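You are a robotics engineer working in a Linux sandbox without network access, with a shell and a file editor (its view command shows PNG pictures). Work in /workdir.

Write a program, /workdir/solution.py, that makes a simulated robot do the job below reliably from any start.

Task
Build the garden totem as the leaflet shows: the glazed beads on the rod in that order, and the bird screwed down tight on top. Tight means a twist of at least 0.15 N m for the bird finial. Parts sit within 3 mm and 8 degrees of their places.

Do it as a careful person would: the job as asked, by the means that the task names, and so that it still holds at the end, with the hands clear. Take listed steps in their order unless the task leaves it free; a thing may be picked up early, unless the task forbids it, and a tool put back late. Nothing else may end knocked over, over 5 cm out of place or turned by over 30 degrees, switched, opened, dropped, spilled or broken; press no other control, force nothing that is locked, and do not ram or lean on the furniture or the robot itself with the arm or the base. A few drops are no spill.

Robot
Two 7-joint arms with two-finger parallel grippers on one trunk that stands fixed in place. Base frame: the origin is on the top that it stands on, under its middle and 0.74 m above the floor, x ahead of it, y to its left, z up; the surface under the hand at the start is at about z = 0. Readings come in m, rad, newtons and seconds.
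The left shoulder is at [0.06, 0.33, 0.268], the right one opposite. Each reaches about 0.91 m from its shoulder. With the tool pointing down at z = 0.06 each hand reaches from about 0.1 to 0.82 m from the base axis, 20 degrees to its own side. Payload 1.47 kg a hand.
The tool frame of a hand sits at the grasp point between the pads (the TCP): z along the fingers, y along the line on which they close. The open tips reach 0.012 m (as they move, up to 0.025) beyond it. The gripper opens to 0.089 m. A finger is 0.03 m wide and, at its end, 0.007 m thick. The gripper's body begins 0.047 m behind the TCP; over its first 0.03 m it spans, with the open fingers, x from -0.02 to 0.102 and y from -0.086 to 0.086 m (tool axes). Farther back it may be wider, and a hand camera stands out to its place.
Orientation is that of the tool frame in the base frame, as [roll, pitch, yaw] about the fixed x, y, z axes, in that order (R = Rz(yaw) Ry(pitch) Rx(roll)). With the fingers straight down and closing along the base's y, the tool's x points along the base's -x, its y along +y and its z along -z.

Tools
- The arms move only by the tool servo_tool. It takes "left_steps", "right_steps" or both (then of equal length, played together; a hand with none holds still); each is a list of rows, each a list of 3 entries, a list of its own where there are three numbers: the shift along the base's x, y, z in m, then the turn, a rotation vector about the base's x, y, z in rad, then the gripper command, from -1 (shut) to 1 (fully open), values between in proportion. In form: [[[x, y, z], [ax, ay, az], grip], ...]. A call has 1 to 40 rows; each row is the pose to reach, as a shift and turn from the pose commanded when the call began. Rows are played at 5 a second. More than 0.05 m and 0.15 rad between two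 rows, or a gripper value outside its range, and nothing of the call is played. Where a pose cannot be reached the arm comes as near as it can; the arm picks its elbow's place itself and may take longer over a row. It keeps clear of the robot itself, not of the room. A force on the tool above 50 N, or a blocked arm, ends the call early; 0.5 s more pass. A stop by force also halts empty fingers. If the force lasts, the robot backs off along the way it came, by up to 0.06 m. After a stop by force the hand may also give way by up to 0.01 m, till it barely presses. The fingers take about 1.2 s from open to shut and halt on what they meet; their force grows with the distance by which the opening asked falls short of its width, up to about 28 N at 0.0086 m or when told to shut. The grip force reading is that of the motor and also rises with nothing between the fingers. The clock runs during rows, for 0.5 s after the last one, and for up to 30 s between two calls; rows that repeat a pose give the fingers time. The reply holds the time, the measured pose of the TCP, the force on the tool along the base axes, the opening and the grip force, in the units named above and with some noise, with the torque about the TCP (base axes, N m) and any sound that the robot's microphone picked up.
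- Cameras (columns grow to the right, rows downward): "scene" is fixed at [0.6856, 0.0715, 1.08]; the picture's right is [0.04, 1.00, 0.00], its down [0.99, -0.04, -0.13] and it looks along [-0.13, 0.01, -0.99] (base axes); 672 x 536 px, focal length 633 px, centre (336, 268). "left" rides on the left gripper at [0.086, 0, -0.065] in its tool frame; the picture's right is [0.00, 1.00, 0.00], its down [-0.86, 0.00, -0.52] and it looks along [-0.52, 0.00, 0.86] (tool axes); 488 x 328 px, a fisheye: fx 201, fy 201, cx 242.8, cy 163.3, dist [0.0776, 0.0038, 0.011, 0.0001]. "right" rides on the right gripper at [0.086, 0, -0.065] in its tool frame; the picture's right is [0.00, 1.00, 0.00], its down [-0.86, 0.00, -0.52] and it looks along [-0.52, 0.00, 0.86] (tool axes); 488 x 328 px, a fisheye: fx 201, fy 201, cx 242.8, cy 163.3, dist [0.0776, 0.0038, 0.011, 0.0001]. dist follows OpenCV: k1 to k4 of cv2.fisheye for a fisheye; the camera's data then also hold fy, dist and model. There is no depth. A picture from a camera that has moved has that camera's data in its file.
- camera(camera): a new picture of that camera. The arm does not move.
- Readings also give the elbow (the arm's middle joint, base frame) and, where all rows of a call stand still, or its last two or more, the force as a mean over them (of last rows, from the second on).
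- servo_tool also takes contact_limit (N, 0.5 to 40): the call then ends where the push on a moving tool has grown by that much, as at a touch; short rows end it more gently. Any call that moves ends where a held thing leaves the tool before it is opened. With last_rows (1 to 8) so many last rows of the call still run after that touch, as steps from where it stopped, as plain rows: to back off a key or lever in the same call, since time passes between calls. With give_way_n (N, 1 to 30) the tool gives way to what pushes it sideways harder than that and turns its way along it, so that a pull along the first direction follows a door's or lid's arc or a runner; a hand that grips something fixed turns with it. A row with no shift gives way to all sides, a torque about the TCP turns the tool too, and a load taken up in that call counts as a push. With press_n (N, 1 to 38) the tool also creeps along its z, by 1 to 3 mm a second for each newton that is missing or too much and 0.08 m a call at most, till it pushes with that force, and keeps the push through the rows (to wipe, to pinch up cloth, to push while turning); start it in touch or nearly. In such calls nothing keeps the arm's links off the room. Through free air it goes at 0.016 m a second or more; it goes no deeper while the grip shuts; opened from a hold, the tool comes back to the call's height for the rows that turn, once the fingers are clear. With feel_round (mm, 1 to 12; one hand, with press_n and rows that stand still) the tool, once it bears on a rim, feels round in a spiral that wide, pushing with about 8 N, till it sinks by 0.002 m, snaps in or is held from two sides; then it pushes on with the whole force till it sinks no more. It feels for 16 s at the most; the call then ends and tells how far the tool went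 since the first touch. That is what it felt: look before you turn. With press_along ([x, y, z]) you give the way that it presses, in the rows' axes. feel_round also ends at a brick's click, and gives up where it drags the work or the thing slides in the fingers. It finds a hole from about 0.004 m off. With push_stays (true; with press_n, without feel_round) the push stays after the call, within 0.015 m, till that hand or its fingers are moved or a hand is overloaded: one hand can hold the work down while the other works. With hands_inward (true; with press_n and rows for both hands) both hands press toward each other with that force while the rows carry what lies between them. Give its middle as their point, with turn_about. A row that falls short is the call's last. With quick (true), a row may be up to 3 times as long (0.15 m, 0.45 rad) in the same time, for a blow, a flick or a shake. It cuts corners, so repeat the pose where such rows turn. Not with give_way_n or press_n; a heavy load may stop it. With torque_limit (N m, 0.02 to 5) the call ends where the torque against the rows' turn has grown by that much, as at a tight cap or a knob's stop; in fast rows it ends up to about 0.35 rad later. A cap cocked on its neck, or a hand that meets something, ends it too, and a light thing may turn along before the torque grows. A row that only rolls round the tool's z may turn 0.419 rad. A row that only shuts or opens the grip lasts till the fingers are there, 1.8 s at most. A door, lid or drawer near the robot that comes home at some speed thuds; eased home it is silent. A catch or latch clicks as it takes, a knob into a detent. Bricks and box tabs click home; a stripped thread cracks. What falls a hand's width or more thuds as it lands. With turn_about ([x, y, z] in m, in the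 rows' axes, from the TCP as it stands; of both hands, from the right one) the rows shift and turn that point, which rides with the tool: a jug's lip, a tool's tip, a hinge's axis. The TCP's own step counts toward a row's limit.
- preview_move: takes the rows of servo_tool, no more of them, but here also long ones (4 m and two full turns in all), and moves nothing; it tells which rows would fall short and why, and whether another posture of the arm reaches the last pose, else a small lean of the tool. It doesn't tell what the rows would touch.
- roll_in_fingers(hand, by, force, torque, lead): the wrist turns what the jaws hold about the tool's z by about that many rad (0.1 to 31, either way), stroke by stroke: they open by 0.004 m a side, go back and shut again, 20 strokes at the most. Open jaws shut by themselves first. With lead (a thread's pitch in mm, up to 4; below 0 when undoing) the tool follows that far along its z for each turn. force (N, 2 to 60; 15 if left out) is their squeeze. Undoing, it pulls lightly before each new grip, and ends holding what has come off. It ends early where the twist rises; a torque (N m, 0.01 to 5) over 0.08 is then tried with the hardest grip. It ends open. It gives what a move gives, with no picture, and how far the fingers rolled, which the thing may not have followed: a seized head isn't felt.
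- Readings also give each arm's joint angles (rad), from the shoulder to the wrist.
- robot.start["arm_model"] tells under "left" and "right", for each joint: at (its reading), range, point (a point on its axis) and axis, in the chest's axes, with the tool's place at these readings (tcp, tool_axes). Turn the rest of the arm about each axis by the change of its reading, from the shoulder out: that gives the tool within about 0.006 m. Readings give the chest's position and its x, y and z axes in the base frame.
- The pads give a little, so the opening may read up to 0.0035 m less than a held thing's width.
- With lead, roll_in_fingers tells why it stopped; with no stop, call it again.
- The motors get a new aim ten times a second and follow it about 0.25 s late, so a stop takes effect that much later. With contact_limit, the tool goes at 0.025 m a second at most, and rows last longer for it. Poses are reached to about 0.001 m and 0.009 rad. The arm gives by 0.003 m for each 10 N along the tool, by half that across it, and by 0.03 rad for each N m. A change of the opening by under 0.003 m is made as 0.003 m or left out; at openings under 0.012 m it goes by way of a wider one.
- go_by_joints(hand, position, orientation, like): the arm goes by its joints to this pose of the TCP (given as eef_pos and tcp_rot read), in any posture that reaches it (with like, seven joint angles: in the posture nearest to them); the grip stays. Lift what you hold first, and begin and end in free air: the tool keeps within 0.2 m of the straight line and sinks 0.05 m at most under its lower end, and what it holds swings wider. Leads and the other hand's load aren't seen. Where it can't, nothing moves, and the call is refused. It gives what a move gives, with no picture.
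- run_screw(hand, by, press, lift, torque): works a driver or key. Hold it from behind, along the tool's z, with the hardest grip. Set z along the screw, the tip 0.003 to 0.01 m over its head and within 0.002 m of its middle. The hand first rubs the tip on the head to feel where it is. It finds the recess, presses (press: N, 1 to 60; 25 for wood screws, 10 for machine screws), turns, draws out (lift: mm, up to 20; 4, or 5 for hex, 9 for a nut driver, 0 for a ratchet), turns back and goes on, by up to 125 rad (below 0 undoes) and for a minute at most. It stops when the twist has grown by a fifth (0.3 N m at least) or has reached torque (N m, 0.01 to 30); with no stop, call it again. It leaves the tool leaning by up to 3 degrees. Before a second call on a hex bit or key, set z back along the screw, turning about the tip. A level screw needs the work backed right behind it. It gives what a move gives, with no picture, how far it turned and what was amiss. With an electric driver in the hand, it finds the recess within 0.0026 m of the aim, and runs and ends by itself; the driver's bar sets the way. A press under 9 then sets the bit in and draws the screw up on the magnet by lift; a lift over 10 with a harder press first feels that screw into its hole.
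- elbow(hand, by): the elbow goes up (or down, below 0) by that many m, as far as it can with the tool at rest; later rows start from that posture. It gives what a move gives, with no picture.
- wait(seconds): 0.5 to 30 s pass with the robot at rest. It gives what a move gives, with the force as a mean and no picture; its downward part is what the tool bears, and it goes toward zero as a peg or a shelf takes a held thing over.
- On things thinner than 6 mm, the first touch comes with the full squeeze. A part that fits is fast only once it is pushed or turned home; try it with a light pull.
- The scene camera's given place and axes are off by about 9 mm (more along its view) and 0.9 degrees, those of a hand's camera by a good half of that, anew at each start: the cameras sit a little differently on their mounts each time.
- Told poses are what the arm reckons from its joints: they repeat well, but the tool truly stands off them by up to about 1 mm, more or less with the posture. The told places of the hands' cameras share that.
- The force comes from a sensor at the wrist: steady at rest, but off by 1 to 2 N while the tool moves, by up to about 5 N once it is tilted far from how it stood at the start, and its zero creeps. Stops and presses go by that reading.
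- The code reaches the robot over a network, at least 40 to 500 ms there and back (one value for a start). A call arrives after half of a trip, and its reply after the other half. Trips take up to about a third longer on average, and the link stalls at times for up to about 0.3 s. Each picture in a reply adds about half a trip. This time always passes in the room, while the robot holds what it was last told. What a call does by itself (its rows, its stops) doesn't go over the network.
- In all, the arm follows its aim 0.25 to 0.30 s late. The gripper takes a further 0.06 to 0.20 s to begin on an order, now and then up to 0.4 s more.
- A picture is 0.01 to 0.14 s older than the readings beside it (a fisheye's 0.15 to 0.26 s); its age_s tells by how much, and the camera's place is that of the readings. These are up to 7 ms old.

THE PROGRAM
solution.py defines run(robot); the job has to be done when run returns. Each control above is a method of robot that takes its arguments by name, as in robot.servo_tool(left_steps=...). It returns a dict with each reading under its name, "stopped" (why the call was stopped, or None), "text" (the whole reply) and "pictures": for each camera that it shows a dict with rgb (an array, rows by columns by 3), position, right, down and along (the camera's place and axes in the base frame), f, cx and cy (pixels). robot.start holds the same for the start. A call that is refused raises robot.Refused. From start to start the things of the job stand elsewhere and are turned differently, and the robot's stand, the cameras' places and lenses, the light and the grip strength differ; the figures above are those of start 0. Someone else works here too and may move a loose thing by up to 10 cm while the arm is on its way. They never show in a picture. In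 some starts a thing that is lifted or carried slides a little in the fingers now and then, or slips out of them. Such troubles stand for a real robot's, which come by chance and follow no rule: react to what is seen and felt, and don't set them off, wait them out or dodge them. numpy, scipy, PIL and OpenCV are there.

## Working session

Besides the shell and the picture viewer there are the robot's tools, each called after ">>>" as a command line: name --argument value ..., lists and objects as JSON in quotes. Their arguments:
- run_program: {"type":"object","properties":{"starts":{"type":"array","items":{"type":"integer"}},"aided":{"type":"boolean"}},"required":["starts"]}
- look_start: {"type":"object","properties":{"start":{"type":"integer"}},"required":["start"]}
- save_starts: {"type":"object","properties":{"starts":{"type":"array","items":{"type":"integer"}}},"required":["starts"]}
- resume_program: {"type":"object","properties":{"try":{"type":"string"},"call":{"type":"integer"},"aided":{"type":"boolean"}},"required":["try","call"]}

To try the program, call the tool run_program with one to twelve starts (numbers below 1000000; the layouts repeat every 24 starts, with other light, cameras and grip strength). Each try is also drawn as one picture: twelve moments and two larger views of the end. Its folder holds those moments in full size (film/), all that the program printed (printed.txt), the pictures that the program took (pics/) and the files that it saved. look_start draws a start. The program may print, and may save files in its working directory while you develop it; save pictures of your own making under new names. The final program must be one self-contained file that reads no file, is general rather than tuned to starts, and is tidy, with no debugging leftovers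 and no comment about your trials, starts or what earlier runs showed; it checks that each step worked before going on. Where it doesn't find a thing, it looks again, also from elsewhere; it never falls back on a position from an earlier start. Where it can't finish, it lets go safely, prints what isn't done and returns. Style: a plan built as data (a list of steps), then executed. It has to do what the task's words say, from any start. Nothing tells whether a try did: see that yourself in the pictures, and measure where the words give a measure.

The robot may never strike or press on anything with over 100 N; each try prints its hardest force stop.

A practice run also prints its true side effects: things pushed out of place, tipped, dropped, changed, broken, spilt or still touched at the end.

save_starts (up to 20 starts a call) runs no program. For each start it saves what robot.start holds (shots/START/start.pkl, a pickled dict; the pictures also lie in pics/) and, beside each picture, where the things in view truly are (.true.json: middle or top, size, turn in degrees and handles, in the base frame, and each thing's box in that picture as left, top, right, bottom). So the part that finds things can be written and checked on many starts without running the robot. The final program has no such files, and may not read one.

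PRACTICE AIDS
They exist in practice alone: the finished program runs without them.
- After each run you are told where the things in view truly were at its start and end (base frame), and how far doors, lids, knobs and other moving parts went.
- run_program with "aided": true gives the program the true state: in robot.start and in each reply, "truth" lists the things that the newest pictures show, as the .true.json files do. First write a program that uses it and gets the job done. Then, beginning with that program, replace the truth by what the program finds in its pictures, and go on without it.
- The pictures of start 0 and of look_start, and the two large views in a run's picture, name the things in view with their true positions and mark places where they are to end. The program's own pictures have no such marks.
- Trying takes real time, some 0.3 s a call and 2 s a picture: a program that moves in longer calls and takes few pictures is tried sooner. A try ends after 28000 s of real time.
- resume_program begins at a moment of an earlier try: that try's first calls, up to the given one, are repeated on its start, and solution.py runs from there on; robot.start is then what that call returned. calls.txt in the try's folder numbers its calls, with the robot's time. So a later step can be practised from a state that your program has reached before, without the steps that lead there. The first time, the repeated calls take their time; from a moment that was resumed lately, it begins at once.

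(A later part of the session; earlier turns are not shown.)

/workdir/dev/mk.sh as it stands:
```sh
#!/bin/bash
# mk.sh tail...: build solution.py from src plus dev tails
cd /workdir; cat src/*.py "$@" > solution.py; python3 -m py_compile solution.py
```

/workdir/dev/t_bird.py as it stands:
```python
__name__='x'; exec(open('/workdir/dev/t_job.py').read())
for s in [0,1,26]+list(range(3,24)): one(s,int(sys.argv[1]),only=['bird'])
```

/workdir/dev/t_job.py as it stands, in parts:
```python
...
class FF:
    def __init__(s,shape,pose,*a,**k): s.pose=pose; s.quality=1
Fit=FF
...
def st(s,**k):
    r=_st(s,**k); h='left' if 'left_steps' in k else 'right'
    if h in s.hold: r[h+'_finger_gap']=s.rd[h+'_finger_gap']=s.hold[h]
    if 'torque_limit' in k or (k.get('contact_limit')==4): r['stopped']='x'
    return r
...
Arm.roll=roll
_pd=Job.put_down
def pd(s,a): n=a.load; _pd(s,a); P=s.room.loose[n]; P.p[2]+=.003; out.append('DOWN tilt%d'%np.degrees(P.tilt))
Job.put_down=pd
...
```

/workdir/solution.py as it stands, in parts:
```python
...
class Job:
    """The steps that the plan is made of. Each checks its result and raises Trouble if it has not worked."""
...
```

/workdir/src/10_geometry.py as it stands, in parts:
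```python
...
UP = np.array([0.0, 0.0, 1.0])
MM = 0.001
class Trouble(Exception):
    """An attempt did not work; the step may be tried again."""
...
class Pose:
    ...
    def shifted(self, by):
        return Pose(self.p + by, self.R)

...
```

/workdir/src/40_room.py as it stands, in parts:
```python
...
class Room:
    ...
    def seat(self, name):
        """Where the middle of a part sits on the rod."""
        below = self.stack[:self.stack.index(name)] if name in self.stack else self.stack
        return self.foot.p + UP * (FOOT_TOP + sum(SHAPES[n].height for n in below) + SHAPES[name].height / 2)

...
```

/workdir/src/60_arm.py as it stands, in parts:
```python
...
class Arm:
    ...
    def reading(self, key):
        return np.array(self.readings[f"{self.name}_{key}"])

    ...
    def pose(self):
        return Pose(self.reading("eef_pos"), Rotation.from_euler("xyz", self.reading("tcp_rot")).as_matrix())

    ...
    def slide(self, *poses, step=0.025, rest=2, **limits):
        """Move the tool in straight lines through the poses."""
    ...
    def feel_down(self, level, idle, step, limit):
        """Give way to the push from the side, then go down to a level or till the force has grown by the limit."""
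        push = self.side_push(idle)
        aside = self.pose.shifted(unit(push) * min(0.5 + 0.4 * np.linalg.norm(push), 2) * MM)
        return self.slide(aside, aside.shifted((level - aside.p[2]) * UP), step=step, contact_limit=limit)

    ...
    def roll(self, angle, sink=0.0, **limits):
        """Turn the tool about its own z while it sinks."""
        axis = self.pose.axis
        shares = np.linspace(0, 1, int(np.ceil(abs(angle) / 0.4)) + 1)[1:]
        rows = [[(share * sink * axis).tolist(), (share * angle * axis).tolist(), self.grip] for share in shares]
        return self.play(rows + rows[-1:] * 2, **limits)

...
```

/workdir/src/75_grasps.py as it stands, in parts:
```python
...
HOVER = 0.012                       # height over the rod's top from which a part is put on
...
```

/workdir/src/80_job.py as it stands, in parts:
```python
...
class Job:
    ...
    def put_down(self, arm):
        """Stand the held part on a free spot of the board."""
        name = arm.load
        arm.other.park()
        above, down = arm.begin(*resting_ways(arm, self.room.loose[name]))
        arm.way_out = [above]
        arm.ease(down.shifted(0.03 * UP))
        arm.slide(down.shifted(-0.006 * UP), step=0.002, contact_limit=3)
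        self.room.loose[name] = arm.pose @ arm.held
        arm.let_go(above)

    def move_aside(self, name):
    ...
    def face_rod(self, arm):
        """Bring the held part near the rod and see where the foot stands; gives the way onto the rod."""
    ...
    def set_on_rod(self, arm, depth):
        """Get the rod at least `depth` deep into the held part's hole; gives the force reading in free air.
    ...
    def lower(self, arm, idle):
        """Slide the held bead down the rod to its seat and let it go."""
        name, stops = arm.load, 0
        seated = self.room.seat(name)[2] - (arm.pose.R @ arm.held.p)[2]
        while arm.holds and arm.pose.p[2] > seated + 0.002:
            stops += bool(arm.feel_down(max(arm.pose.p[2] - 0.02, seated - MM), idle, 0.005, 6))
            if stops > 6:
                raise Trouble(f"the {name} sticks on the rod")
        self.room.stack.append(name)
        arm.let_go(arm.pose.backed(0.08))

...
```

```bash
cd /workdir && cat > dev/ed.py <<'E'
def sub(path, old, new, count=1):
    s=open(path).read(); assert s.count(old)>=1,(path,old[:60]); open(path,'w').write(s.replace(old,new,count) if count else s.replace(old,new))
def between(path,a,b,new):
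    s=open(path).read(); i=s.index(a); j=s.index(b,i) if b else len(s); open(path,'w').write(s[:i]+new+s[j:])
GEO,TH,V,SV,P,RM,CH,A,S,G,J=['/workdir/src/%s.py'%n for n in '10_geometry 20_things 30_vision 35_survey 37_parts 40_room 50_chain 60_arm 70_scout 75_grasps 80_job'.split()]
E
python3 - <<'E'
exec(open('dev/ed.py').read())
sub(A,'shares = np.linspace(0, 1, int(np.ceil(abs(angle) / 0.4)) + 1)[1:]','shares = np.linspace(0, 1, int(abs(angle) / 0.4) + 2)[1:]')
between(J,'        name, stops = arm.load, 0','        self.room.stack.append(name)','''        name = arm.load
        seated = self.room.seat(name)[2] - (arm.pose.R @ arm.held.p)[2]
        for _ in range(int((arm.pose.p[2] - seated) / 0.02) + 8):
            if not arm.holds or arm.pose.p[2] < seated + 0.002:
                break
            arm.feel_down(max(arm.pose.p[2] - 0.02, seated - MM), idle, 0.005, 6)
        else:
            raise Trouble(f"the {name} sticks on the rod")
''')
T='dev/t_job.py'
sub(T,"s.pose=pose; s.quality=1","s.pose=pose; s.quality=s.worst=1")
sub(T,"if 'torque_limit' in k or (k.get('contact_limit')==4): r['stopped']='x'","if 'torque_limit' in k or (k.get('contact_limit')==4): r['stopped']='x'")
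sub(T,"_pd=Job.put_down","""def set_on_rod(s,arm,depth):
    way=s.face_rod(arm); arm.way_out=[way[1],way[0]]; arm.slide(way[1],way[1].shifted(-(HOVER+depth)*UP)); return arm.reading('contact_force')
Job.set_on_rod=set_on_rod
_pd=Job.put_down""")
sub(T,"P.p[2]+=.003","P.p[2]+=.006")
E
export OMP_NUM_THREADS=1; (python3 dev/t_job.py "[0,1,3,4,5,6,7,8,9,10,11,12]" > /tmp/a.txt 2>&1 &  python3 dev/t_job.py "[13,14,15,16,17,18,19,20,21,22,23,26]" > /tmp/b.txt 2>&1; wait); cat /tmp/a.txt /tmp/b.txt | cut -c1-330
```

```text
0 1 drum:l40 c1.1 g4 o30 | disc:r40 c3.5 g1 o99 | ball:l-90 c3.3 g11 o5 | flut:l33 c2.6 g2 o58 | cone:l-45 c4.0 g1 o99 | barr:r0 c0.6 g4 o79 | bird:l c0.2 g4 o94 | bird:r c0.0 g122 o99 legs 57 t 14
1 1 drum:l40 c1.6 g5 o14 | disc:r40 c3.5 g1 o15 | ball:r40 c1.2 g3 o99 | flut:l-60 c1.1 g3 o24 | cone:l33 c3.7 g2 o26 | barr:l0 c0.5 g4 o99 | bird:l c0.0 g7 o99 | bird:r c0.0 g29 o98 legs 60 t 16
3 1 drum:l50 c0.5 g8 o36 | disc:l40 c3.4 g1 o99 | ball:l40 c0.9 g7 o15 | flut:l33 c1.7 g3 o44 | cone:l33 c3.7 g2 o29 | barr:l-15 c1.0 g5 o99 | bird:l c0.0 g7 o99 | bird:r c0.0 g58 o99 | DOWN tilt0 | bird:l c0.0 g18 o99 legs 62 t 17
4 1 drum:l40 c0.9 g6 o86 | disc:r40 c1.9 g3 o51 | ball:r40 c3.5 g1 o80 | flut:l33 c2.6 g2 o58 | cone:l33 c3.7 g2 o23 | barr:r0 c0.5 g4 o84 | bird:l c0.0 g6 o90 | bird:r c0.0 g81 o99 legs 59 t 13
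5 1 drum:l40 c1.3 g5 o30 | disc:r40 c3.6 g1 o14 | ball:r40 c1.2 g3 o39 | flut:l33 c2.6 g2 o62 | cone:r-30 c3.6 g2 o99 | barr:r0 c0.6 g4 o99 | bird:l c0.0 g7 o25 | bird:r c0.0 g63 o99 legs 56 t 15
6 1 drum:l40 c1.3 g5 o47 | disc:r40 c3.4 g1 o50 | ball:r40 c1.4 g3 o35 | flut:l-45 c2.7 g2 o99 | cone:r-30 c3.6 g2 o99 | barr:r0 c0.6 g4 o99 | bird:l c0.0 g5 o29 | bird:r c0.0 g139 o99 legs 68 t 14
7 1 drum:l40 c0.6 g7 o32 | disc:r40 c3.4 g1 o82 | ball:r40 c1.3 g3 o24 | flut:l40 c3.2 g2 o99 | cone:l33 c3.8 g2 o99 | barr:r90 c0.6 g3 o83 | bird:l c0.0 g6 o99 | bird:r c0.0 g105 o99 legs 60 t 14
8 1 drum:r40 c3.0 g9 o5 | disc:r40 c3.4 g1 o75 | ball:r40 c1.1 g3 o18 | flut:r33 c2.6 g2 o81 | cone:r33 c3.8 g2 o27 | barr:l26 c1.0 g4 o65 | bird:r('ends', -1, np.float6 c1.9 g2 o51 | DOWN tilt77 | bird:r('ends', -1, np.float6 c1.1 g4 o32 | DOWN tilt78 | bird:r c1.5 g2 o94 | bird:l c0.0 g115 o99 legs 66 t 17
9 1 drum:l40 c1.0 g6 o23 | disc:l40 c3.7 g4 o3 | ball:l40 c1.3 g3 o94 | flut:l33 c2.6 g2 o25 | cone:l33 c3.7 g2 o24 | barr:l0 c0.5 g4 o99 | bird:l c0.0 g6 o99 | bird:r c0.0 g79 o99 | DOWN tilt0 | bird:l c0.0 g18 o93 legs 62 t 15
10 1 drum:l40 c2.0 g6 o11 | disc:r0 c1.6 g3 o51 | DOWN tilt0 | disc:l40 c5.4 g1 o7 | ball:r40 c0.6 g6 o99 | flut:l33 c2.6 g2 o15 | cone:l-30 c3.6 g2 o37 | barr:l0 c0.6 g4 o99 | bird:l c0.0 g6 o17 | bird:r c0.0 g106 o99 legs 77 t 17
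11 1 drum:l40 c1.0 g7 o25 | disc:r40 c3.5 g1 o28 | ball:r40 c1.2 g3 o68 | flut:l33 c2.6 g2 o99 | cone:l33 c2.2 g5 o28 | barr:r0 c0.5 g4 o40 | bird:l c0.0 g6 o99 | bird:r c0.0 g96 o99 legs 61 t 15
12 1 drum:l40 c1.3 g5 o36 | disc:l40 c3.4 g1 o99 | ball:l40 c1.5 g3 o41 | flut:l33 c2.5 g2 o20 | cone:l33 c3.7 g2 o24 | barr:l0 c0.5 g4 o99 | bird:r c0.5 g3 o99 | bird:l c0.0 g146 o99 legs 53 t 14
13 1 drum:l40 c2.6 g3 o28 | disc:l40 c1.2 g5 o20 | ball:l40 c1.1 g3 o33 | flut:l33 c2.5 g2 o50 | cone:r33 c3.7 g2 o51 | barr:l90 c0.6 g3 o37 | bird:l c2.2 g3 o99 | bird:r c0.0 g104 o99 | DOWN tilt0 | bird:l c0.0 g18 o99 legs 71 t 16
14 1 drum:r40 c1.4 g5 o32 | disc:l26 c2.7 g2 o55 | DOWN tilt0 | disc:r40 c3.4 g1 o20 | ball:r40 c1.1 g3 o17 | flut:r-60 c1.2 g3 o76 | cone:r33 c2.1 g8 o88 | barr:r15 c0.9 g5 o99 | bird:r c1.9 g3 o99 | DOWN tilt82 | bird:r c0.5 g3 o64 | bird:l c0.0 g64 o99 legs 76 t 18
15 1 drum:l40 c1.3 g5 o28 | disc:l15 c2.3 g2 o43 | DOWN tilt0 | disc:l40 c3.3 g1 o19 | ball:l40 c1.3 g3 o26 | flut:l33 c2.5 g2 o32 | cone:l-30 c2.1 g8 o99 | barr:l15 c1.0 g5 o99 | bird:l c0.0 g7 o95 | bird:r c0.0 g27 o99 | DOWN tilt0 | bird:l c0.0 g18 o99 legs 70 t 17
16 1 drum:l40 c1.5 g5 o18 | disc:r40 c5.6 g1 o6 | ball:r40 c1.3 g3 o59 | flut:l-45 c2.7 g2 o77 | cone:r-30 c2.0 g7 o99 | barr:r0 c0.6 g4 o99 | bird:l c0.0 g7 o99 | bird:r c0.0 g106 o94 legs 61 t 14
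17 1 drum:l40 c1.4 g5 o36 | disc:r40 c3.5 g1 o64 | ball:r40 c1.4 g3 o18 | flut:r33 c0.6 g5 o24 | cone:l33 c3.8 g2 o18 | barr:r0 c0.5 g4 o99 | bird:l c0.0 g7 o99 | bird:r c0.0 g40 o99 legs 65 t 14
18 1 drum:l40 c1.4 g5 o39 | disc:r40 c3.4 g1 o44 | ball:r40 c1.4 g3 o26 | flut:l-45 c2.8 g2 o38 | cone:l33 c3.8 g2 o99 | barr:r0 c0.5 g4 o99 | bird:l c1.5 g3 o19 | bird:r c0.0 g119 o96 legs 58 t 13
19 1 drum:l40 c0.5 g9 o34 | disc:l40 c1.8 g3 o25 | ball:l40 c1.3 g3 o34 | flut:l33 c2.7 g2 o14 | cone:l33 c3.7 g2 o99 | barr:l-15 c0.9 g5 o99 | bird:l c0.0 g7 o99 | bird:r c0.0 g58 o99 | DOWN tilt0 | bird:l c0.0 g18 o99 legs 61 t 15
20 1 drum:l40 c1.4 g5 o28 | disc:l50 c1.0 g4 o35 | ball:l40 c1.4 g3 o16 | flut:l33 c2.6 g2 o31 | cone:l-30 c2.1 g5 o99 | barr:l0 c0.6 g4 o99 | bird:r c0.0 g6 o48 | bird:l c0.0 g96 o99 legs 62 t 21
21 1 drum:l40 c1.0 g6 o35 | disc:r0 c1.6 g3 o25 | DOWN tilt0 | disc:r40 c3.4 g1 o48 | ball:l40 c1.4 g3 o24 | flut:l33 c2.6 g2 o99 | cone:r33 c3.6 g2 o40 | barr:l-15 c0.9 g5 o55 | bird:l c0.0 g5 o99 | bird:r c0.0 g78 o99 legs 69 t 15
22 1 drum:l40 c1.4 g5 o33 | disc:r40 c3.5 g1 o51 | ball:l40 c1.2 g3 o19 | flut:l33 c2.6 g2 o45 | cone:l33 c3.8 g2 o99 | barr:r-15 c1.0 g5 o99 | bird:l c1.5 g4 o96 | bird:r c0.0 g99 o58 legs 66 t 16
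23 1 drum:l40 c1.2 g6 o24 | disc:r40 c1.3 g3 o72 | ball:r40 c1.4 g3 o28 | flut:l40 c0.7 g4 o17 | cone:r40 c2.4 g4 o99 | barr:l90 c5.3 g3 o2 | bird:l c1.7 g4 o99 | bird:r c0.0 g106 o99 legs 68 t 14
26 1 drum:l40 c1.0 g6 o18 | disc:l40 c2.7 g2 o19 | ball:l40 c1.1 g3 o70 | flut:l33 c2.5 g2 o85 | cone:l33 c3.7 g2 o99 | barr:l-45 c1.4 g4 o99 | bird:r c0.0 g6 o99 | bird:l c0.0 g91 o99 legs 56 t 13
```

```bash
cd /workdir && dev/mk.sh dev/devtools.py dev/tail_job.py
```

```text
(no output)
```

>>> run_program --starts '[1,3,96,103,104,119]' --aided true

```text
start 1: the program ran to its end; ended at 1001 s after 480 calls; force stops 0; side effects: none; picture: runs/019_start1/film.png
truly, at the start (base frame, m): ribbed drum bead middle [0.413, 0.119, 0.031], turned 1.0 degrees; disc bead middle [0.473, -0.263, 0.02], turned -179.0 degrees; ball bead middle [0.572, -0.274, 0.032], turned 88.0 degrees; fluted bead middle [0.516, 0.31, 0.017], turned -151.0 degrees; cone bead middle [0.517, 0.174, 0.029], turned -89.0 degrees; barrel bead middle [0.501, 0.104, 0.025], turned -41.0 degrees; bird finial middle [0.407, 0.252, 0.026], turned -137.0 degrees; lozenge bead middle [0.385, -0.255, 0.029], turned 90.0 degrees; totem foot middle [0.435, -0.01, 0.12], turned 90.0 degrees; totem ware board middle [0.455, -0.01, 0.006], turned 90.0 degrees; garden totem leaflet middle [0.174, -0.04, 0.133], turned 86.0 degrees
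truly, at the end (base frame, m): ribbed drum bead middle [0.436, -0.013, 0.063], turned -84.0 degrees; disc bead middle [0.436, -0.012, 0.09], turned 165.0 degrees; ball bead middle [0.436, -0.011, 0.118], turned 73.0 degrees; fluted bead middle [0.435, -0.013, 0.147], turned -47.0 degrees; cone bead middle [0.436, -0.011, 0.172], turned -117.0 degrees; barrel bead middle [0.436, -0.011, 0.202], turned 17.0 degrees; bird finial middle [0.436, -0.012, 0.242], turned 121.0 degrees
Trouble in the step 'find the foot and the parts': the right camera's pictures do not agree
Trouble in the step 'put the drum bead on the rod': the drum has slipped out of the fingers
Trouble in the step 'put the drum bead on the rod': the fingers did not close on the drum as expected
The totem is built and the bird is tight.
t 1000.5 calls 479 pics 72 cpu 37

start 3: the program ran to its end; ended at 892 s after 454 calls; force stops 0; side effects: none; picture: runs/019_start3/film.png
truly, at the start (base frame, m): ribbed drum bead middle [0.426, 0.362, 0.026], turned -92.0 degrees; disc bead middle [0.842, 0.341, 0.02], turned 107.0 degrees; ball bead middle [0.62, 0.07, 0.032], turned -81.0 degrees; fluted bead middle [0.574, 0.351, 0.019], turned -117.0 degrees; cone bead middle [0.437, 0.146, 0.029], turned 162.0 degrees; barrel bead middle [0.684, 0.223, 0.025], turned -160.0 degrees; bird finial middle [0.319, 0.201, 0.026], turned -130.0 degrees; garden totem leaflet middle [0.591, -0.125, 0.133], turned -177.0 degrees; totem foot middle [0.56, 0.185, 0.12], turned -180.0 degrees; totem ware board middle [0.56, 0.205, 0.006], turned -180.0 degrees
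truly, at the end (base frame, m): ribbed drum bead middle [0.561, 0.186, 0.063], turned -128.0 degrees; disc bead middle [0.562, 0.187, 0.09], turned 58.0 degrees; ball bead middle [0.562, 0.187, 0.118], turned 114.0 degrees; fluted bead middle [0.562, 0.187, 0.147], turned -165.0 degrees; cone bead middle [0.562, 0.186, 0.172], turned 162.0 degrees; barrel bead middle [0.562, 0.186, 0.202], turned -175.0 degrees; bird finial middle [0.561, 0.187, 0.242], turned 36.0 degrees; garden totem leaflet middle [0.593, -0.126, 0.133], turned -176.0 degrees
Trouble in the step 'put the ball bead on the rod': the foot does not stay where it was seen
The totem is built and the bird is tight.
t 891.5 calls 447 pics 67 cpu 31

start 96: the program ran to its end; ended at 334 s after 186 calls; force stops 0; side effects: totem ball is still touched; picture: runs/019_start96/film.png
truly, at the start (base frame, m): ribbed drum bead middle [0.613, 0.242, 0.026], turned -73.0 degrees; disc bead middle [0.532, -0.253, 0.02], turned -142.0 degrees; ball bead middle [0.28, -0.08, 0.023], turned -84.0 degrees; fluted bead middle [0.492, 0.288, 0.021], turned 75.0 degrees; cone bead middle [0.61, 0.093, 0.024], turned -113.0 degrees; barrel bead middle [0.404, -0.075, 0.025], turned 92.0 degrees; bird finial middle [0.391, 0.366, 0.015], turned 44.0 degrees; lozenge bead middle [0.385, -0.205, 0.029], turned 90.0 degrees; totem foot middle [0.435, 0.04, 0.12], turned 90.0 degrees; garden totem leaflet middle [0.165, 0.035, 0.133], turned 91.0 degrees; totem ware board middle [0.455, 0.04, 0.006], turned 90.0 degrees
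truly, at the end (base frame, m): ribbed drum bead middle [0.436, 0.04, 0.063], turned -138.0 degrees; disc bead middle [0.435, 0.04, 0.09], turned -161.0 degrees; ball bead middle [0.468, 0.099, 0.285], turned -170.0 degrees; fluted bead middle [0.492, 0.288, 0.021], turned 75.0 degrees; cone bead middle [0.611, 0.093, 0.024], turned -113.0 degrees; barrel bead middle [0.404, -0.075, 0.025], turned 92.0 degrees; bird finial middle [0.391, 0.366, 0.015], turned 44.0 degrees; totem foot middle [0.435, 0.04, 0.12], turned 90.0 degrees; totem ware board middle [0.455, 0.04, 0.006], turned 90.0 degrees; garden totem leaflet middle [0.165, 0.035, 0.133], turned 91.0 degrees; lozenge bead middle [0.385, -0.205, 0.029], turned 90.0 degrees
Trouble in the step 'put the ball bead on the rod': the ball sticks on the rod
Trouble in the step 'put the ball bead on the rod': the left arm finds no clear way
Trouble in the step 'put the ball bead on the rod': the left arm finds no clear way
Trouble in the step 'put the ball bead on the rod': the left arm finds no clear way
Trouble in the step 'put the ball bead on the rod': the left arm finds no clear way
Trouble in the step 'put the ball bead on the rod': the left arm finds no clear way
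Trouble in the step 'put the ball bead on the rod': the left arm finds no clear way
Trouble in the step 'put the ball bead on the rod': the left arm finds no clear way
Trouble in the step 'put the ball bead on the rod': the left arm finds no clear way
Trouble in the step 'put the ball bead on the rod': the left arm finds no clear way
Trouble in the step 'take the hands away': the left arm finds no clear way
Trouble in the step 'take the hands away': the left arm finds no clear way
Trouble in the step 'take the hands away': the left arm finds no clear way
Trouble in the step 'take the hands away': the left arm finds no clear way
Trouble in the step 'take the hands away': the left arm finds no clear way
Trouble in the step 'take the hands away': the left arm finds no clear way
Trouble in the step 'take the hands away': the left arm finds no clear way
Trouble in the step 'take the hands away': the left arm finds no clear way
Trouble in the step 'take the hands away': the left arm finds no clear way
Trouble in the step 'take the hands away': the left arm finds no clear way
Not done: put the ball bead on the rod
Not done: put the fluted bead on the rod
Not done: put the cone bead on the rod
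Not done: put the barrel bead on the rod
Not done: screw the bird down tight
t 333.8 calls 186 pics 30 cpu 18

start 103: the program ran to its end; ended at 541 s after 293 calls; force stops 0; side effects: totem barrel is still touched; picture: runs/019_start103/film.png
truly, at the start (base frame, m): ribbed drum bead middle [0.613, 0.266, 0.026], turned -57.0 degrees; disc bead middle [0.585, -0.085, 0.02], turned -114.0 degrees; ball bead middle [0.331, -0.029, 0.032], turned 102.0 degrees; fluted bead middle [0.55, 0.061, 0.021], turned 92.0 degrees; cone bead middle [0.58, 0.385, 0.029], turned -87.0 degrees; barrel bead middle [0.524, -0.25, 0.017], turned 166.0 degrees; bird finial middle [0.394, 0.384, 0.026], turned 174.0 degrees; totem foot middle [0.435, 0.09, 0.12], turned 90.0 degrees; totem ware board middle [0.455, 0.09, 0.006], turned 90.0 degrees; lozenge bead middle [0.385, -0.155, 0.029], turned 90.0 degrees; garden totem leaflet middle [0.187, 0.012, 0.133], turned 89.0 degrees
truly, at the end (base frame, m): ribbed drum bead middle [0.435, 0.089, 0.063], turned 164.0 degrees; disc bead middle [0.435, 0.089, 0.09], turned -114.0 degrees; ball bead middle [0.435, 0.09, 0.118], turned 54.0 degrees; fluted bead middle [0.435, 0.089, 0.147], turned 93.0 degrees; cone bead middle [0.436, 0.09, 0.173], turned -61.0 degrees; barrel bead middle [0.529, 0.051, 0.248], turned 53.0 degrees; bird finial middle [0.394, 0.384, 0.026], turned 174.0 degrees; totem foot middle [0.435, 0.09, 0.12], turned 90.0 degrees; totem ware board middle [0.455, 0.09, 0.006], turned 90.0 degrees; lozenge bead middle [0.385, -0.155, 0.029], turned 90.0 degrees; garden totem leaflet middle [0.187, 0.012, 0.133], turned 89.0 degrees
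Trouble in the step 'put the ball bead on the rod': the ball has slipped out of the fingers
Trouble in the step 'put the barrel bead on the rod': the foot does not stay where it was seen
Trouble in the step 'put the barrel bead on the rod': the right arm finds no clear way
Trouble in the step 'put the barrel bead on the rod': the right arm finds no clear way
Trouble in the step 'put the barrel bead on the rod': the right arm finds no clear way
Trouble in the step 'put the barrel bead on the rod': the right arm finds no clear way
Trouble in the step 'put the barrel bead on the rod': the right arm finds no clear way
Trouble in the step 'put the barrel bead on the rod': the right arm finds no clear way
Trouble in the step 'put the barrel bead on the rod': the right arm finds no clear way
Trouble in the step 'put the barrel bead on the rod': the right arm finds no clear way
Trouble in the step 'put the barrel bead on the rod': the right arm finds no clear way
Trouble in the step 'take the hands away': the right arm finds no clear way
Trouble in the step 'take the hands away': the right arm finds no clear way
Trouble in the step 'take the hands away': the right arm finds no clear way
Trouble in the step 'take the hands away': the right arm finds no clear way
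Trouble in the step 'take the hands away': the right arm finds no clear way
Trouble in the step 'take the hands away': the right arm finds no clear way
Trouble in the step 'take the hands away': the right arm finds no clear way
Trouble in the step 'take the hands away': the right arm finds no clear way
Trouble in the step 'take the hands away': the right arm finds no clear way
Trouble in the step 'take the hands away': the right arm finds no clear way
Not done: put the barrel bead on the rod
Not done: screw the bird down tight
t 540.8 calls 293 pics 54 cpu 27

start 104: the program ran to its end; ended at 755 s after 390 calls; force stops 0; side effects: none; picture: runs/019_start104/film.png
truly, at the start (base frame, m): ribbed drum bead middle [0.773, -0.218, 0.025], turned -167.0 degrees; disc bead middle [0.324, -0.341, 0.02], turned -168.0 degrees; ball bead middle [0.544, -0.317, 0.032], turned 135.0 degrees; fluted bead middle [0.688, -0.32, 0.021], turned 135.0 degrees; cone bead middle [0.645, -0.14, 0.029], turned -168.0 degrees; barrel bead middle [0.183, -0.309, 0.025], turned 83.0 degrees; bird finial middle [0.761, -0.136, 0.02], turned -32.0 degrees; garden totem leaflet middle [0.46, 0.124, 0.133], turned -2.0 degrees; totem foot middle [0.44, -0.185, 0.12], turned 0.0 degrees; totem ware board middle [0.44, -0.205, 0.006], turned 0.0 degrees; lozenge bead middle [0.195, -0.135, 0.029], turned 0.0 degrees
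truly, at the end (base frame, m): ribbed drum bead middle [0.44, -0.185, 0.063], turned 107.0 degrees; disc bead middle [0.441, -0.185, 0.09], turned 173.0 degrees; ball bead middle [0.441, -0.185, 0.118], turned 111.0 degrees; fluted bead middle [0.441, -0.184, 0.147], turned 122.0 degrees; cone bead middle [0.441, -0.185, 0.172], turned -153.0 degrees; barrel bead middle [0.441, -0.185, 0.202], turned 128.0 degrees; bird finial middle [0.44, -0.185, 0.242], turned 32.0 degrees; garden totem leaflet middle [0.46, 0.124, 0.133], turned -2.0 degrees
The totem is built and the bird is tight.
t 755.1 calls 390 pics 55 cpu 28

start 119: the program ran to its end; ended at 841 s after 395 calls; force stops 0; side effects: none; picture: runs/019_start119/film.png
truly, at the start (base frame, m): ribbed drum bead middle [0.523, 0.234, 0.031], turned 94.0 degrees; disc bead middle [0.534, -0.338, 0.015], turned 17.0 degrees; ball bead middle [0.322, -0.154, 0.032], turned -63.0 degrees; fluted bead middle [0.298, 0.248, 0.016], turned -24.0 degrees; cone bead middle [0.607, -0.014, 0.025], turned 145.0 degrees; barrel bead middle [0.287, -0.05, 0.017], turned -77.0 degrees; bird finial middle [0.624, 0.222, 0.014], turned 65.0 degrees; totem foot middle [0.435, -0.01, 0.12], turned 90.0 degrees; lozenge bead middle [0.385, -0.255, 0.029], turned 90.0 degrees; totem ware board middle [0.455, -0.01, 0.006], turned 90.0 degrees; garden totem leaflet middle [0.168, -0.023, 0.133], turned 92.0 degrees
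truly, at the end (base frame, m): ribbed drum bead middle [0.436, -0.01, 0.063], turned 124.0 degrees; disc bead middle [0.434, -0.011, 0.09], turned 93.0 degrees; ball bead middle [0.435, -0.011, 0.118], turned -123.0 degrees; fluted bead middle [0.435, -0.011, 0.147], turned 38.0 degrees; cone bead middle [0.436, -0.011, 0.172], turned -139.0 degrees; barrel bead middle [0.435, -0.01, 0.202], turned 112.0 degrees; bird finial middle [0.435, -0.011, 0.242], turned 83.0 degrees
The totem is built and the bird is tight.
t 840.6 calls 394 pics 54 cpu 25
```

```bash
cd /workdir && ls && wc -l src/*.py && cat src/80_job.py
```

```text
__pycache__
dev
pics
runs
shots
solution.py
src
start0
view
  105 src/10_geometry.py
   90 src/20_things.py
  195 src/30_vision.py
   46 src/35_survey.py
  103 src/37_parts.py
   75 src/40_room.py
   72 src/50_chain.py
  355 src/60_arm.py
  191 src/70_scout.py
  219 src/75_grasps.py
  342 src/80_job.py
 1793 total


# ---------------------------------------------------------------- the steps of the job

PITCH, THREAD = 1.25 * MM, 8.5 * MM         # the thread's pitch and length
TIGHT = 0.15                        # N m
# Where the rod is tried for the hole, one place after the other: along the fingers and across them.
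TRIALS = np.array([(0, 0), (3, 0), (-3, 0), (0, 2.5), (0, -2.5), (6, 0), (-6, 0)]) * MM


class Job:
    """The steps that the plan is made of. Each checks its result and raises Trouble if it has not worked."""

    def __init__(self, robot):
        self.robot, self.room, readings = robot, Room(), dict(robot.start)
        left, right = self.arms = [Arm(robot, name, self.room, readings) for name in ("left", "right")]
        left.other, right.other = right, left
        self.scout = Scout(robot, self.room, self.arms)

    # ---- picking up and putting down

    def close_on(self, arm, name, grasp):
        """Slide the open fingers round a part and shut them."""
        arm.width, arm.way_out = grasp.width, [arm.pose]
        arm.ease(grasp.tool)
        arm.set_gap(0)
        if abs(arm.gap - grasp.width) > 0.005:
            raise Trouble(f"the fingers did not close on the {name} as expected")
        arm.load, arm.held = name, grasp.held.shifted((grasp.tool.p - arm.pose.p) @ arm.pose.R * [1, 0, 1])

    def take(self, arm, name, grasps):
        """Pick a loose part up by the best of some grasps."""
        costs, postures = arm.best_postures([grasp.way() for grasp in grasps])
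        grasp = grasps[arm.travel(postures, costs + [grasp.cost for grasp in grasps])]
        arm.set_gap(grasp.width + 2 * SLACK)
        view = arm.view()
        self.scout.note_parts([view])
        fit = Fit(SHAPES[name], grasp.part, [view], [MM, MM, MM, 0, 0, 0], (5, 2.5))
        moved = fit.quality < 0.25 or np.linalg.norm(fit.pose.p - grasp.part.p) > 0.008
        if moved or not clear_grasps(arm, name, [grasp]):
            raise Trouble(f"the {name} or its neighbours do not lie as they did")
        self.close_on(arm, name, grasp)
        arm.withdraw()
        arm.check_hold()

    def take_by_any(self, name, grasps_for):
        """Pick a part up with whichever arm can; gives that arm, or None."""
        for arm in self.scout.arms_for(self.room.loose[name].p):
            try:
                arm.other.park()
                self.take(arm, name, grasps_for(arm))
                return arm
            except OutOfReach:
                continue

    def put_down(self, arm):
        """Stand the held part on a free spot of the board."""
        name = arm.load
        arm.other.park()
        above, down = arm.begin(*resting_ways(arm, self.room.loose[name]))
        arm.way_out = [above]
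        arm.ease(down.shifted(0.03 * UP))
        arm.slide(down.shifted(-0.006 * UP), step=0.002, contact_limit=3)
        self.room.loose[name] = arm.pose @ arm.held
        arm.let_go(above)

    def move_aside(self, name):
        """Bring a part that lies awkwardly to a better place."""
        arm = self.take_by_any(name, lambda arm: clear_grasps(arm, name, all_grasps(name, self.room.loose[name])))
        if arm is None:
            raise Trouble(f"neither hand can get at the {name}")
        self.put_down(arm)

    def fetch_bead(self, name):
        """Get a bead into a hand so that it can go on the rod; gives the arm."""
        for _ in range(3):
            pose = self.scout.locate(name)
            arm = self.take_by_any(name, lambda arm: threading_grasps(arm, name, pose))
            if arm:
                return arm
            self.move_aside(name)
        raise Trouble(f"there is no grasp of the {name} that suits the rod")

    def hand_over(self, giver):
        """Pass the bird, held by its socket, to the other hand, which takes it by its body."""
        taker = giver.other
        giver.travel(*meeting_postures(giver))
        ways = taking_ways(giver.pose @ giver.held)
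        _, facing, tool = taker.begin(ways, np.where(way_room(taker, ways) > 0.5 * TRAVEL_ROOM, 0, np.inf))
        taker.set_gap(0.05)
        views = [taker.view()]
        taker.slide(facing)
        views.append(taker.view())
        giver.check_hold()
        guesses = [giver.pose @ Pose([0, 0, 0], turn([0, pivot, 0])) @ giver.held for pivot in (0, -0.35, 0.35)]
        fit = max((Fit(SHAPES["bird"], guess, views, [0.005] * 3 + [0.15] * 3, (14, 8, 4, 2.5)) for guess in guesses),
                  key=lambda fit: fit.quality)
        if fit.worst < 0.45:
            raise Trouble("the bird is not to be made out in the fingers")
        grasp = max(body_grasps(fit.pose), key=lambda grasp: grasp.tool.R[:, 0] @ tool.R[:, 0])
        taker.slide(grasp.tool.backed(0.08))
        self.close_on(taker, "bird", grasp)
        taker.way_out = []
        giver.let_go(giver.pose.backed(0.12))
        taker.check_hold()
        giver.park()

    def fetch_bird(self):
        """Get the bird by its body into a hand that can set it on the rod; gives the arm."""
        for _ in range(3):
            pose = self.scout.locate("bird")
            if pose.tilt < 0.5:
                arm = self.take_by_any("bird", lambda arm: clear_grasps(arm, "bird", body_grasps(pose)) * reaches_rod(arm))
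                if arm:
                    return arm
            giver = self.take_by_any("bird", lambda arm: clear_grasps(arm, "bird", socket_grasps(pose)))
            if giver is None:
                self.move_aside("bird")
                continue
            self.hand_over(giver)
            if reaches_rod(giver.other):
                return giver.other
            self.put_down(giver.other)
        raise Trouble("there is no grasp of the bird that suits the rod")

    # ---- at the rod

    def face_rod(self, arm):
        """Bring the held part near the rod and see where the foot stands; gives the way onto the rod."""
        for _ in range(3):
            before = self.room.foot.p
            way = arm.begin(*rod_ways(arm, arm.load, arm.held, arm.width))
            if not self.scout.sight_foot(arm.view()):
                self.scout.seek_foot(arm)
            elif np.linalg.norm(self.room.foot.p - before) < 0.01:
                return way
        raise Trouble("the foot does not stay where it was seen")

    def set_on_rod(self, arm, depth):
        """Get the rod at least `depth` deep into the held part's hole; gives the force reading in free air.

        A touch beside the hole tells the level of the rod's top. Where the rod then meets the hole's rim, it pushes
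        the part toward the middle, and the hand follows.
        """
        name, way = arm.load, self.face_rod(arm)
        hover = Pose(over_rod(self.room, name), way[1].R @ arm.held.R) @ arm.held.inverse()
        across = hover.R[:, 1]
        arm.way_out = [hover, way[0]]
        arm.ease(hover.shifted(0.008 * across))
        idle = arm.reading("contact_force")
        touched = arm.feel_down(hover.p[2] - HOVER - 0.008, idle, MM, 3)
        arm.check_hold()
        if not touched:
            raise Trouble(f"the {name} does not meet the rod")
        top = arm.pose.p[2]
        arm.held = arm.held.shifted((hover.p[2] - HOVER - top) * UP @ hover.R)
        for along, aside in TRIALS:
            start = hover.shifted(along * np.cross(UP, across) + aside * across + (top + 0.003 - hover.p[2]) * UP)
            arm.settle(arm.pose.shifted((start.p[2] - arm.pose.p[2]) * UP), start)
            for _ in range(5):
                arm.feel_down(top - depth - 0.003, idle, MM, 3)
                arm.check_hold()
                if arm.pose.p[2] < top - depth:
                    return idle
                if not arm.side_push(idle).any():
                    break
        raise Trouble(f"the {name} does not go onto the rod")

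    def lower(self, arm, idle):
        """Slide the held bead down the rod to its seat and let it go."""
        name = arm.load
        seated = self.room.seat(name)[2] - (arm.pose.R @ arm.held.p)[2]
        for _ in range(int((arm.pose.p[2] - seated) / 0.02) + 8):
            if not arm.holds or arm.pose.p[2] < seated + 0.002:
                break
            arm.feel_down(max(arm.pose.p[2] - 0.02, seated - MM), idle, 0.005, 6)
        else:
            raise Trouble(f"the {name} sticks on the rod")
        self.room.stack.append(name)
        arm.let_go(arm.pose.backed(0.08))

    def confirm(self, name, views=()):
        """The pose of a part on the rod, from the views or else from new ones."""
        fit = views and self.scout.on_rod(name, views) or self.scout.on_rod(name, self.scout.side_views(name, 2))
        if not fit:
            self.room.stack.remove(name)
            raise Trouble(f"the {name} is not on the rod")
        self.room.loose.pop(name, None)
        return fit.pose

    def grip_on_rod(self, bird):
        """Bring a hand's open fingers round the bird where it sits, in line with the rod; gives the arm."""
        seat = self.room.seat("bird")
        place = seat + np.clip(bird.p[2] - seat[2], 0, THREAD) * UP
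        grasps = body_grasps(Pose(place, swing(bird.axis, UP) @ bird.R))
        for arm in self.scout.arms_for(seat):
            with suppress(OutOfReach):
                arm.other.park()
                above, tool = arm.begin([grasp.way() for grasp in grasps])
                arm.set_gap(OPEN)
                arm.width, arm.way_out = OPEN, [above]
                arm.ease(tool)
                return arm
        raise Trouble("neither hand can get at the bird on the rod")

    def run_down(self, arm):
        """Turn the bird on, stroke by stroke, till the twist rises; the fingers are left shut on it.

        The hand sinks with the thread. The bird draws it toward the rod's axis, and the next grip is taken there.
        """
        lowest = body_grasps(Pose(self.room.seat("bird")))[0].tool.p[2]
        place = arm.pose.p
        place[2] = np.clip(place[2], lowest, lowest + THREAD)
        for _ in range(22):
            arm.set_gap(OPEN)
            wrist = arm.chain.wrist_sense * arm.q[6]
            back = np.pi * np.floor((wrist + 2.6) / np.pi)
            arm.roll(-back)
            arm.settle(Pose(place, swing(arm.pose.axis, -UP) @ arm.pose.R))
            arm.set_gap(0)
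            if abs(arm.gap - BODY_WIDTH) > 0.006:
                raise Trouble("the fingers did not close on the bird as expected")
            gripped, angle = arm.pose.p, min(np.pi, 1.6 - wrist + back)
            sink = min(place[2] - lowest, PITCH * angle / (2 * np.pi))
            if arm.roll(angle, sink + 0.5 * MM, torque_limit=0.1):
                return
            place = np.r_[(gripped + arm.pose.p)[:2] / 2, place[2] - sink]
        raise Trouble("the bird turns without coming to a stop")

    def steady_foot(self, arm):
        """Press the foot down with two finger tips, so that it does not turn along."""
        gap = 0.07
        ways, postures, costs = steadying_ways(arm, gap)
        away, over = ways[arm.travel(postures, costs)]
        arm.set_gap(gap)
        arm.width, arm.way_out = gap - 2 * SLACK, [over, away]
        arm.ease(over)
        if not arm.shift(-0.025 * UP, step=0.002, contact_limit=4):
            raise Trouble("the fingers did not come to rest on the foot")
        arm.play([[[0, 0, 0], [0, 0, 0], arm.grip]] * 8, press_n=15, press_along=[0, 0, -1], push_stays=True)

    def tighten(self, arm):
        """Run the bird down and pull it up to twice the twist that counts as tight."""
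        with suppress(OutOfReach):
            self.steady_foot(arm.other)
        arm.set_gap(OPEN)
        idle, twist = arm.reading("ft_torque")[2], 0.0
        self.run_down(arm)
        for _ in range(24):
            arm.roll(0.05)
            twist = max(twist, arm.reading("ft_torque")[2] - idle)
            if twist > 2 * TIGHT:
                break
        arm.withdraw()
        arm.other.withdraw()
        if twist < 1.2 * TIGHT:
            raise Trouble(f"the bird takes a twist of only {twist:.2f} N m")

    # ---- the steps

    def survey(self):
        self.scout.find_bench()
        self.scout.survey()

    def thread(self, name):
        views = []
        if name not in self.room.stack:
            arm = self.fetch_bead(name)
            self.lower(arm, self.set_on_rod(arm, 0.005))
            views = [arm.view()]
        self.confirm(name, views)

    def screw_on_bird(self):
        if "bird" in self.room.stack:
            arm = self.grip_on_rod(self.confirm("bird"))
        else:
            arm = self.fetch_bird()
            idle = self.set_on_rod(arm, 0.0033)
            arm.feel_down(arm.pose.p[2] - 0.002, idle, MM, 3)
            self.room.stack.append("bird")
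            arm.load, arm.width, arm.way_out = None, OPEN, [arm.pose.backed(0.075)]
        self.tighten(arm)
        if self.confirm("bird").p[2] > self.room.seat("bird")[2] + 0.003:
            raise Trouble("the bird sits too high")

    def clear_hands(self):
        for arm in self.arms:
            arm.park()

    def tidy(self):
        """Bring both hands into free air and empty them. A part that has fallen is sought under the hand."""
        for arm in self.arms:
            if arm.load:
                arm.rest(6)
            if arm.load and not arm.holds:
                below = (arm.pose @ arm.held).p * [1, 1, 0]
                self.room.loose[arm.load] = Pose(below + 0.027 * UP)
                if np.linalg.norm(below - self.room.foot.p) < 0.015:
                    self.room.stack.append(arm.load)
                arm.load = None
            arm.withdraw()
        for arm in self.arms:
            if arm.load:
                self.put_down(arm)


# ---------------------------------------------------------------- the plan

BEADS = ["drum", "disc", "ball", "fluted", "cone", "barrel"]        # as the leaflet shows them, from the foot up
ATTEMPTS = 10


def build_plan(job):
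    """The job as a list of steps: what each is for, its action and the action's arguments."""
    return ([("find the foot and the parts", job.survey)]
            + [(f"put the {name} bead on the rod", job.thread, name) for name in BEADS]
            + [("screw the bird down tight", job.screw_on_bird), ("take the hands away", job.clear_hands)])


def carry_out(job, purpose, action, *arguments):
    """Try a step till it has worked; tells whether it has."""
    for _ in range(ATTEMPTS):
        try:
            job.tidy()
            action(*arguments)
            return True
        except (Trouble, job.robot.Refused) as trouble:
            print(f"Trouble in the step '{purpose}': {trouble}")
    return False


def run(robot):
    job = Job(robot)
    plan = build_plan(job)
    while plan and carry_out(job, *plan[0]):
        plan.pop(0)
    if plan and job.room.foot:
        carry_out(job, *plan[-1])
    for purpose, *_ in plan[:-1] or plan:
        print(f"Not done: {purpose}")
    if not plan:
        print("The totem is built and the bird is tight.")
```

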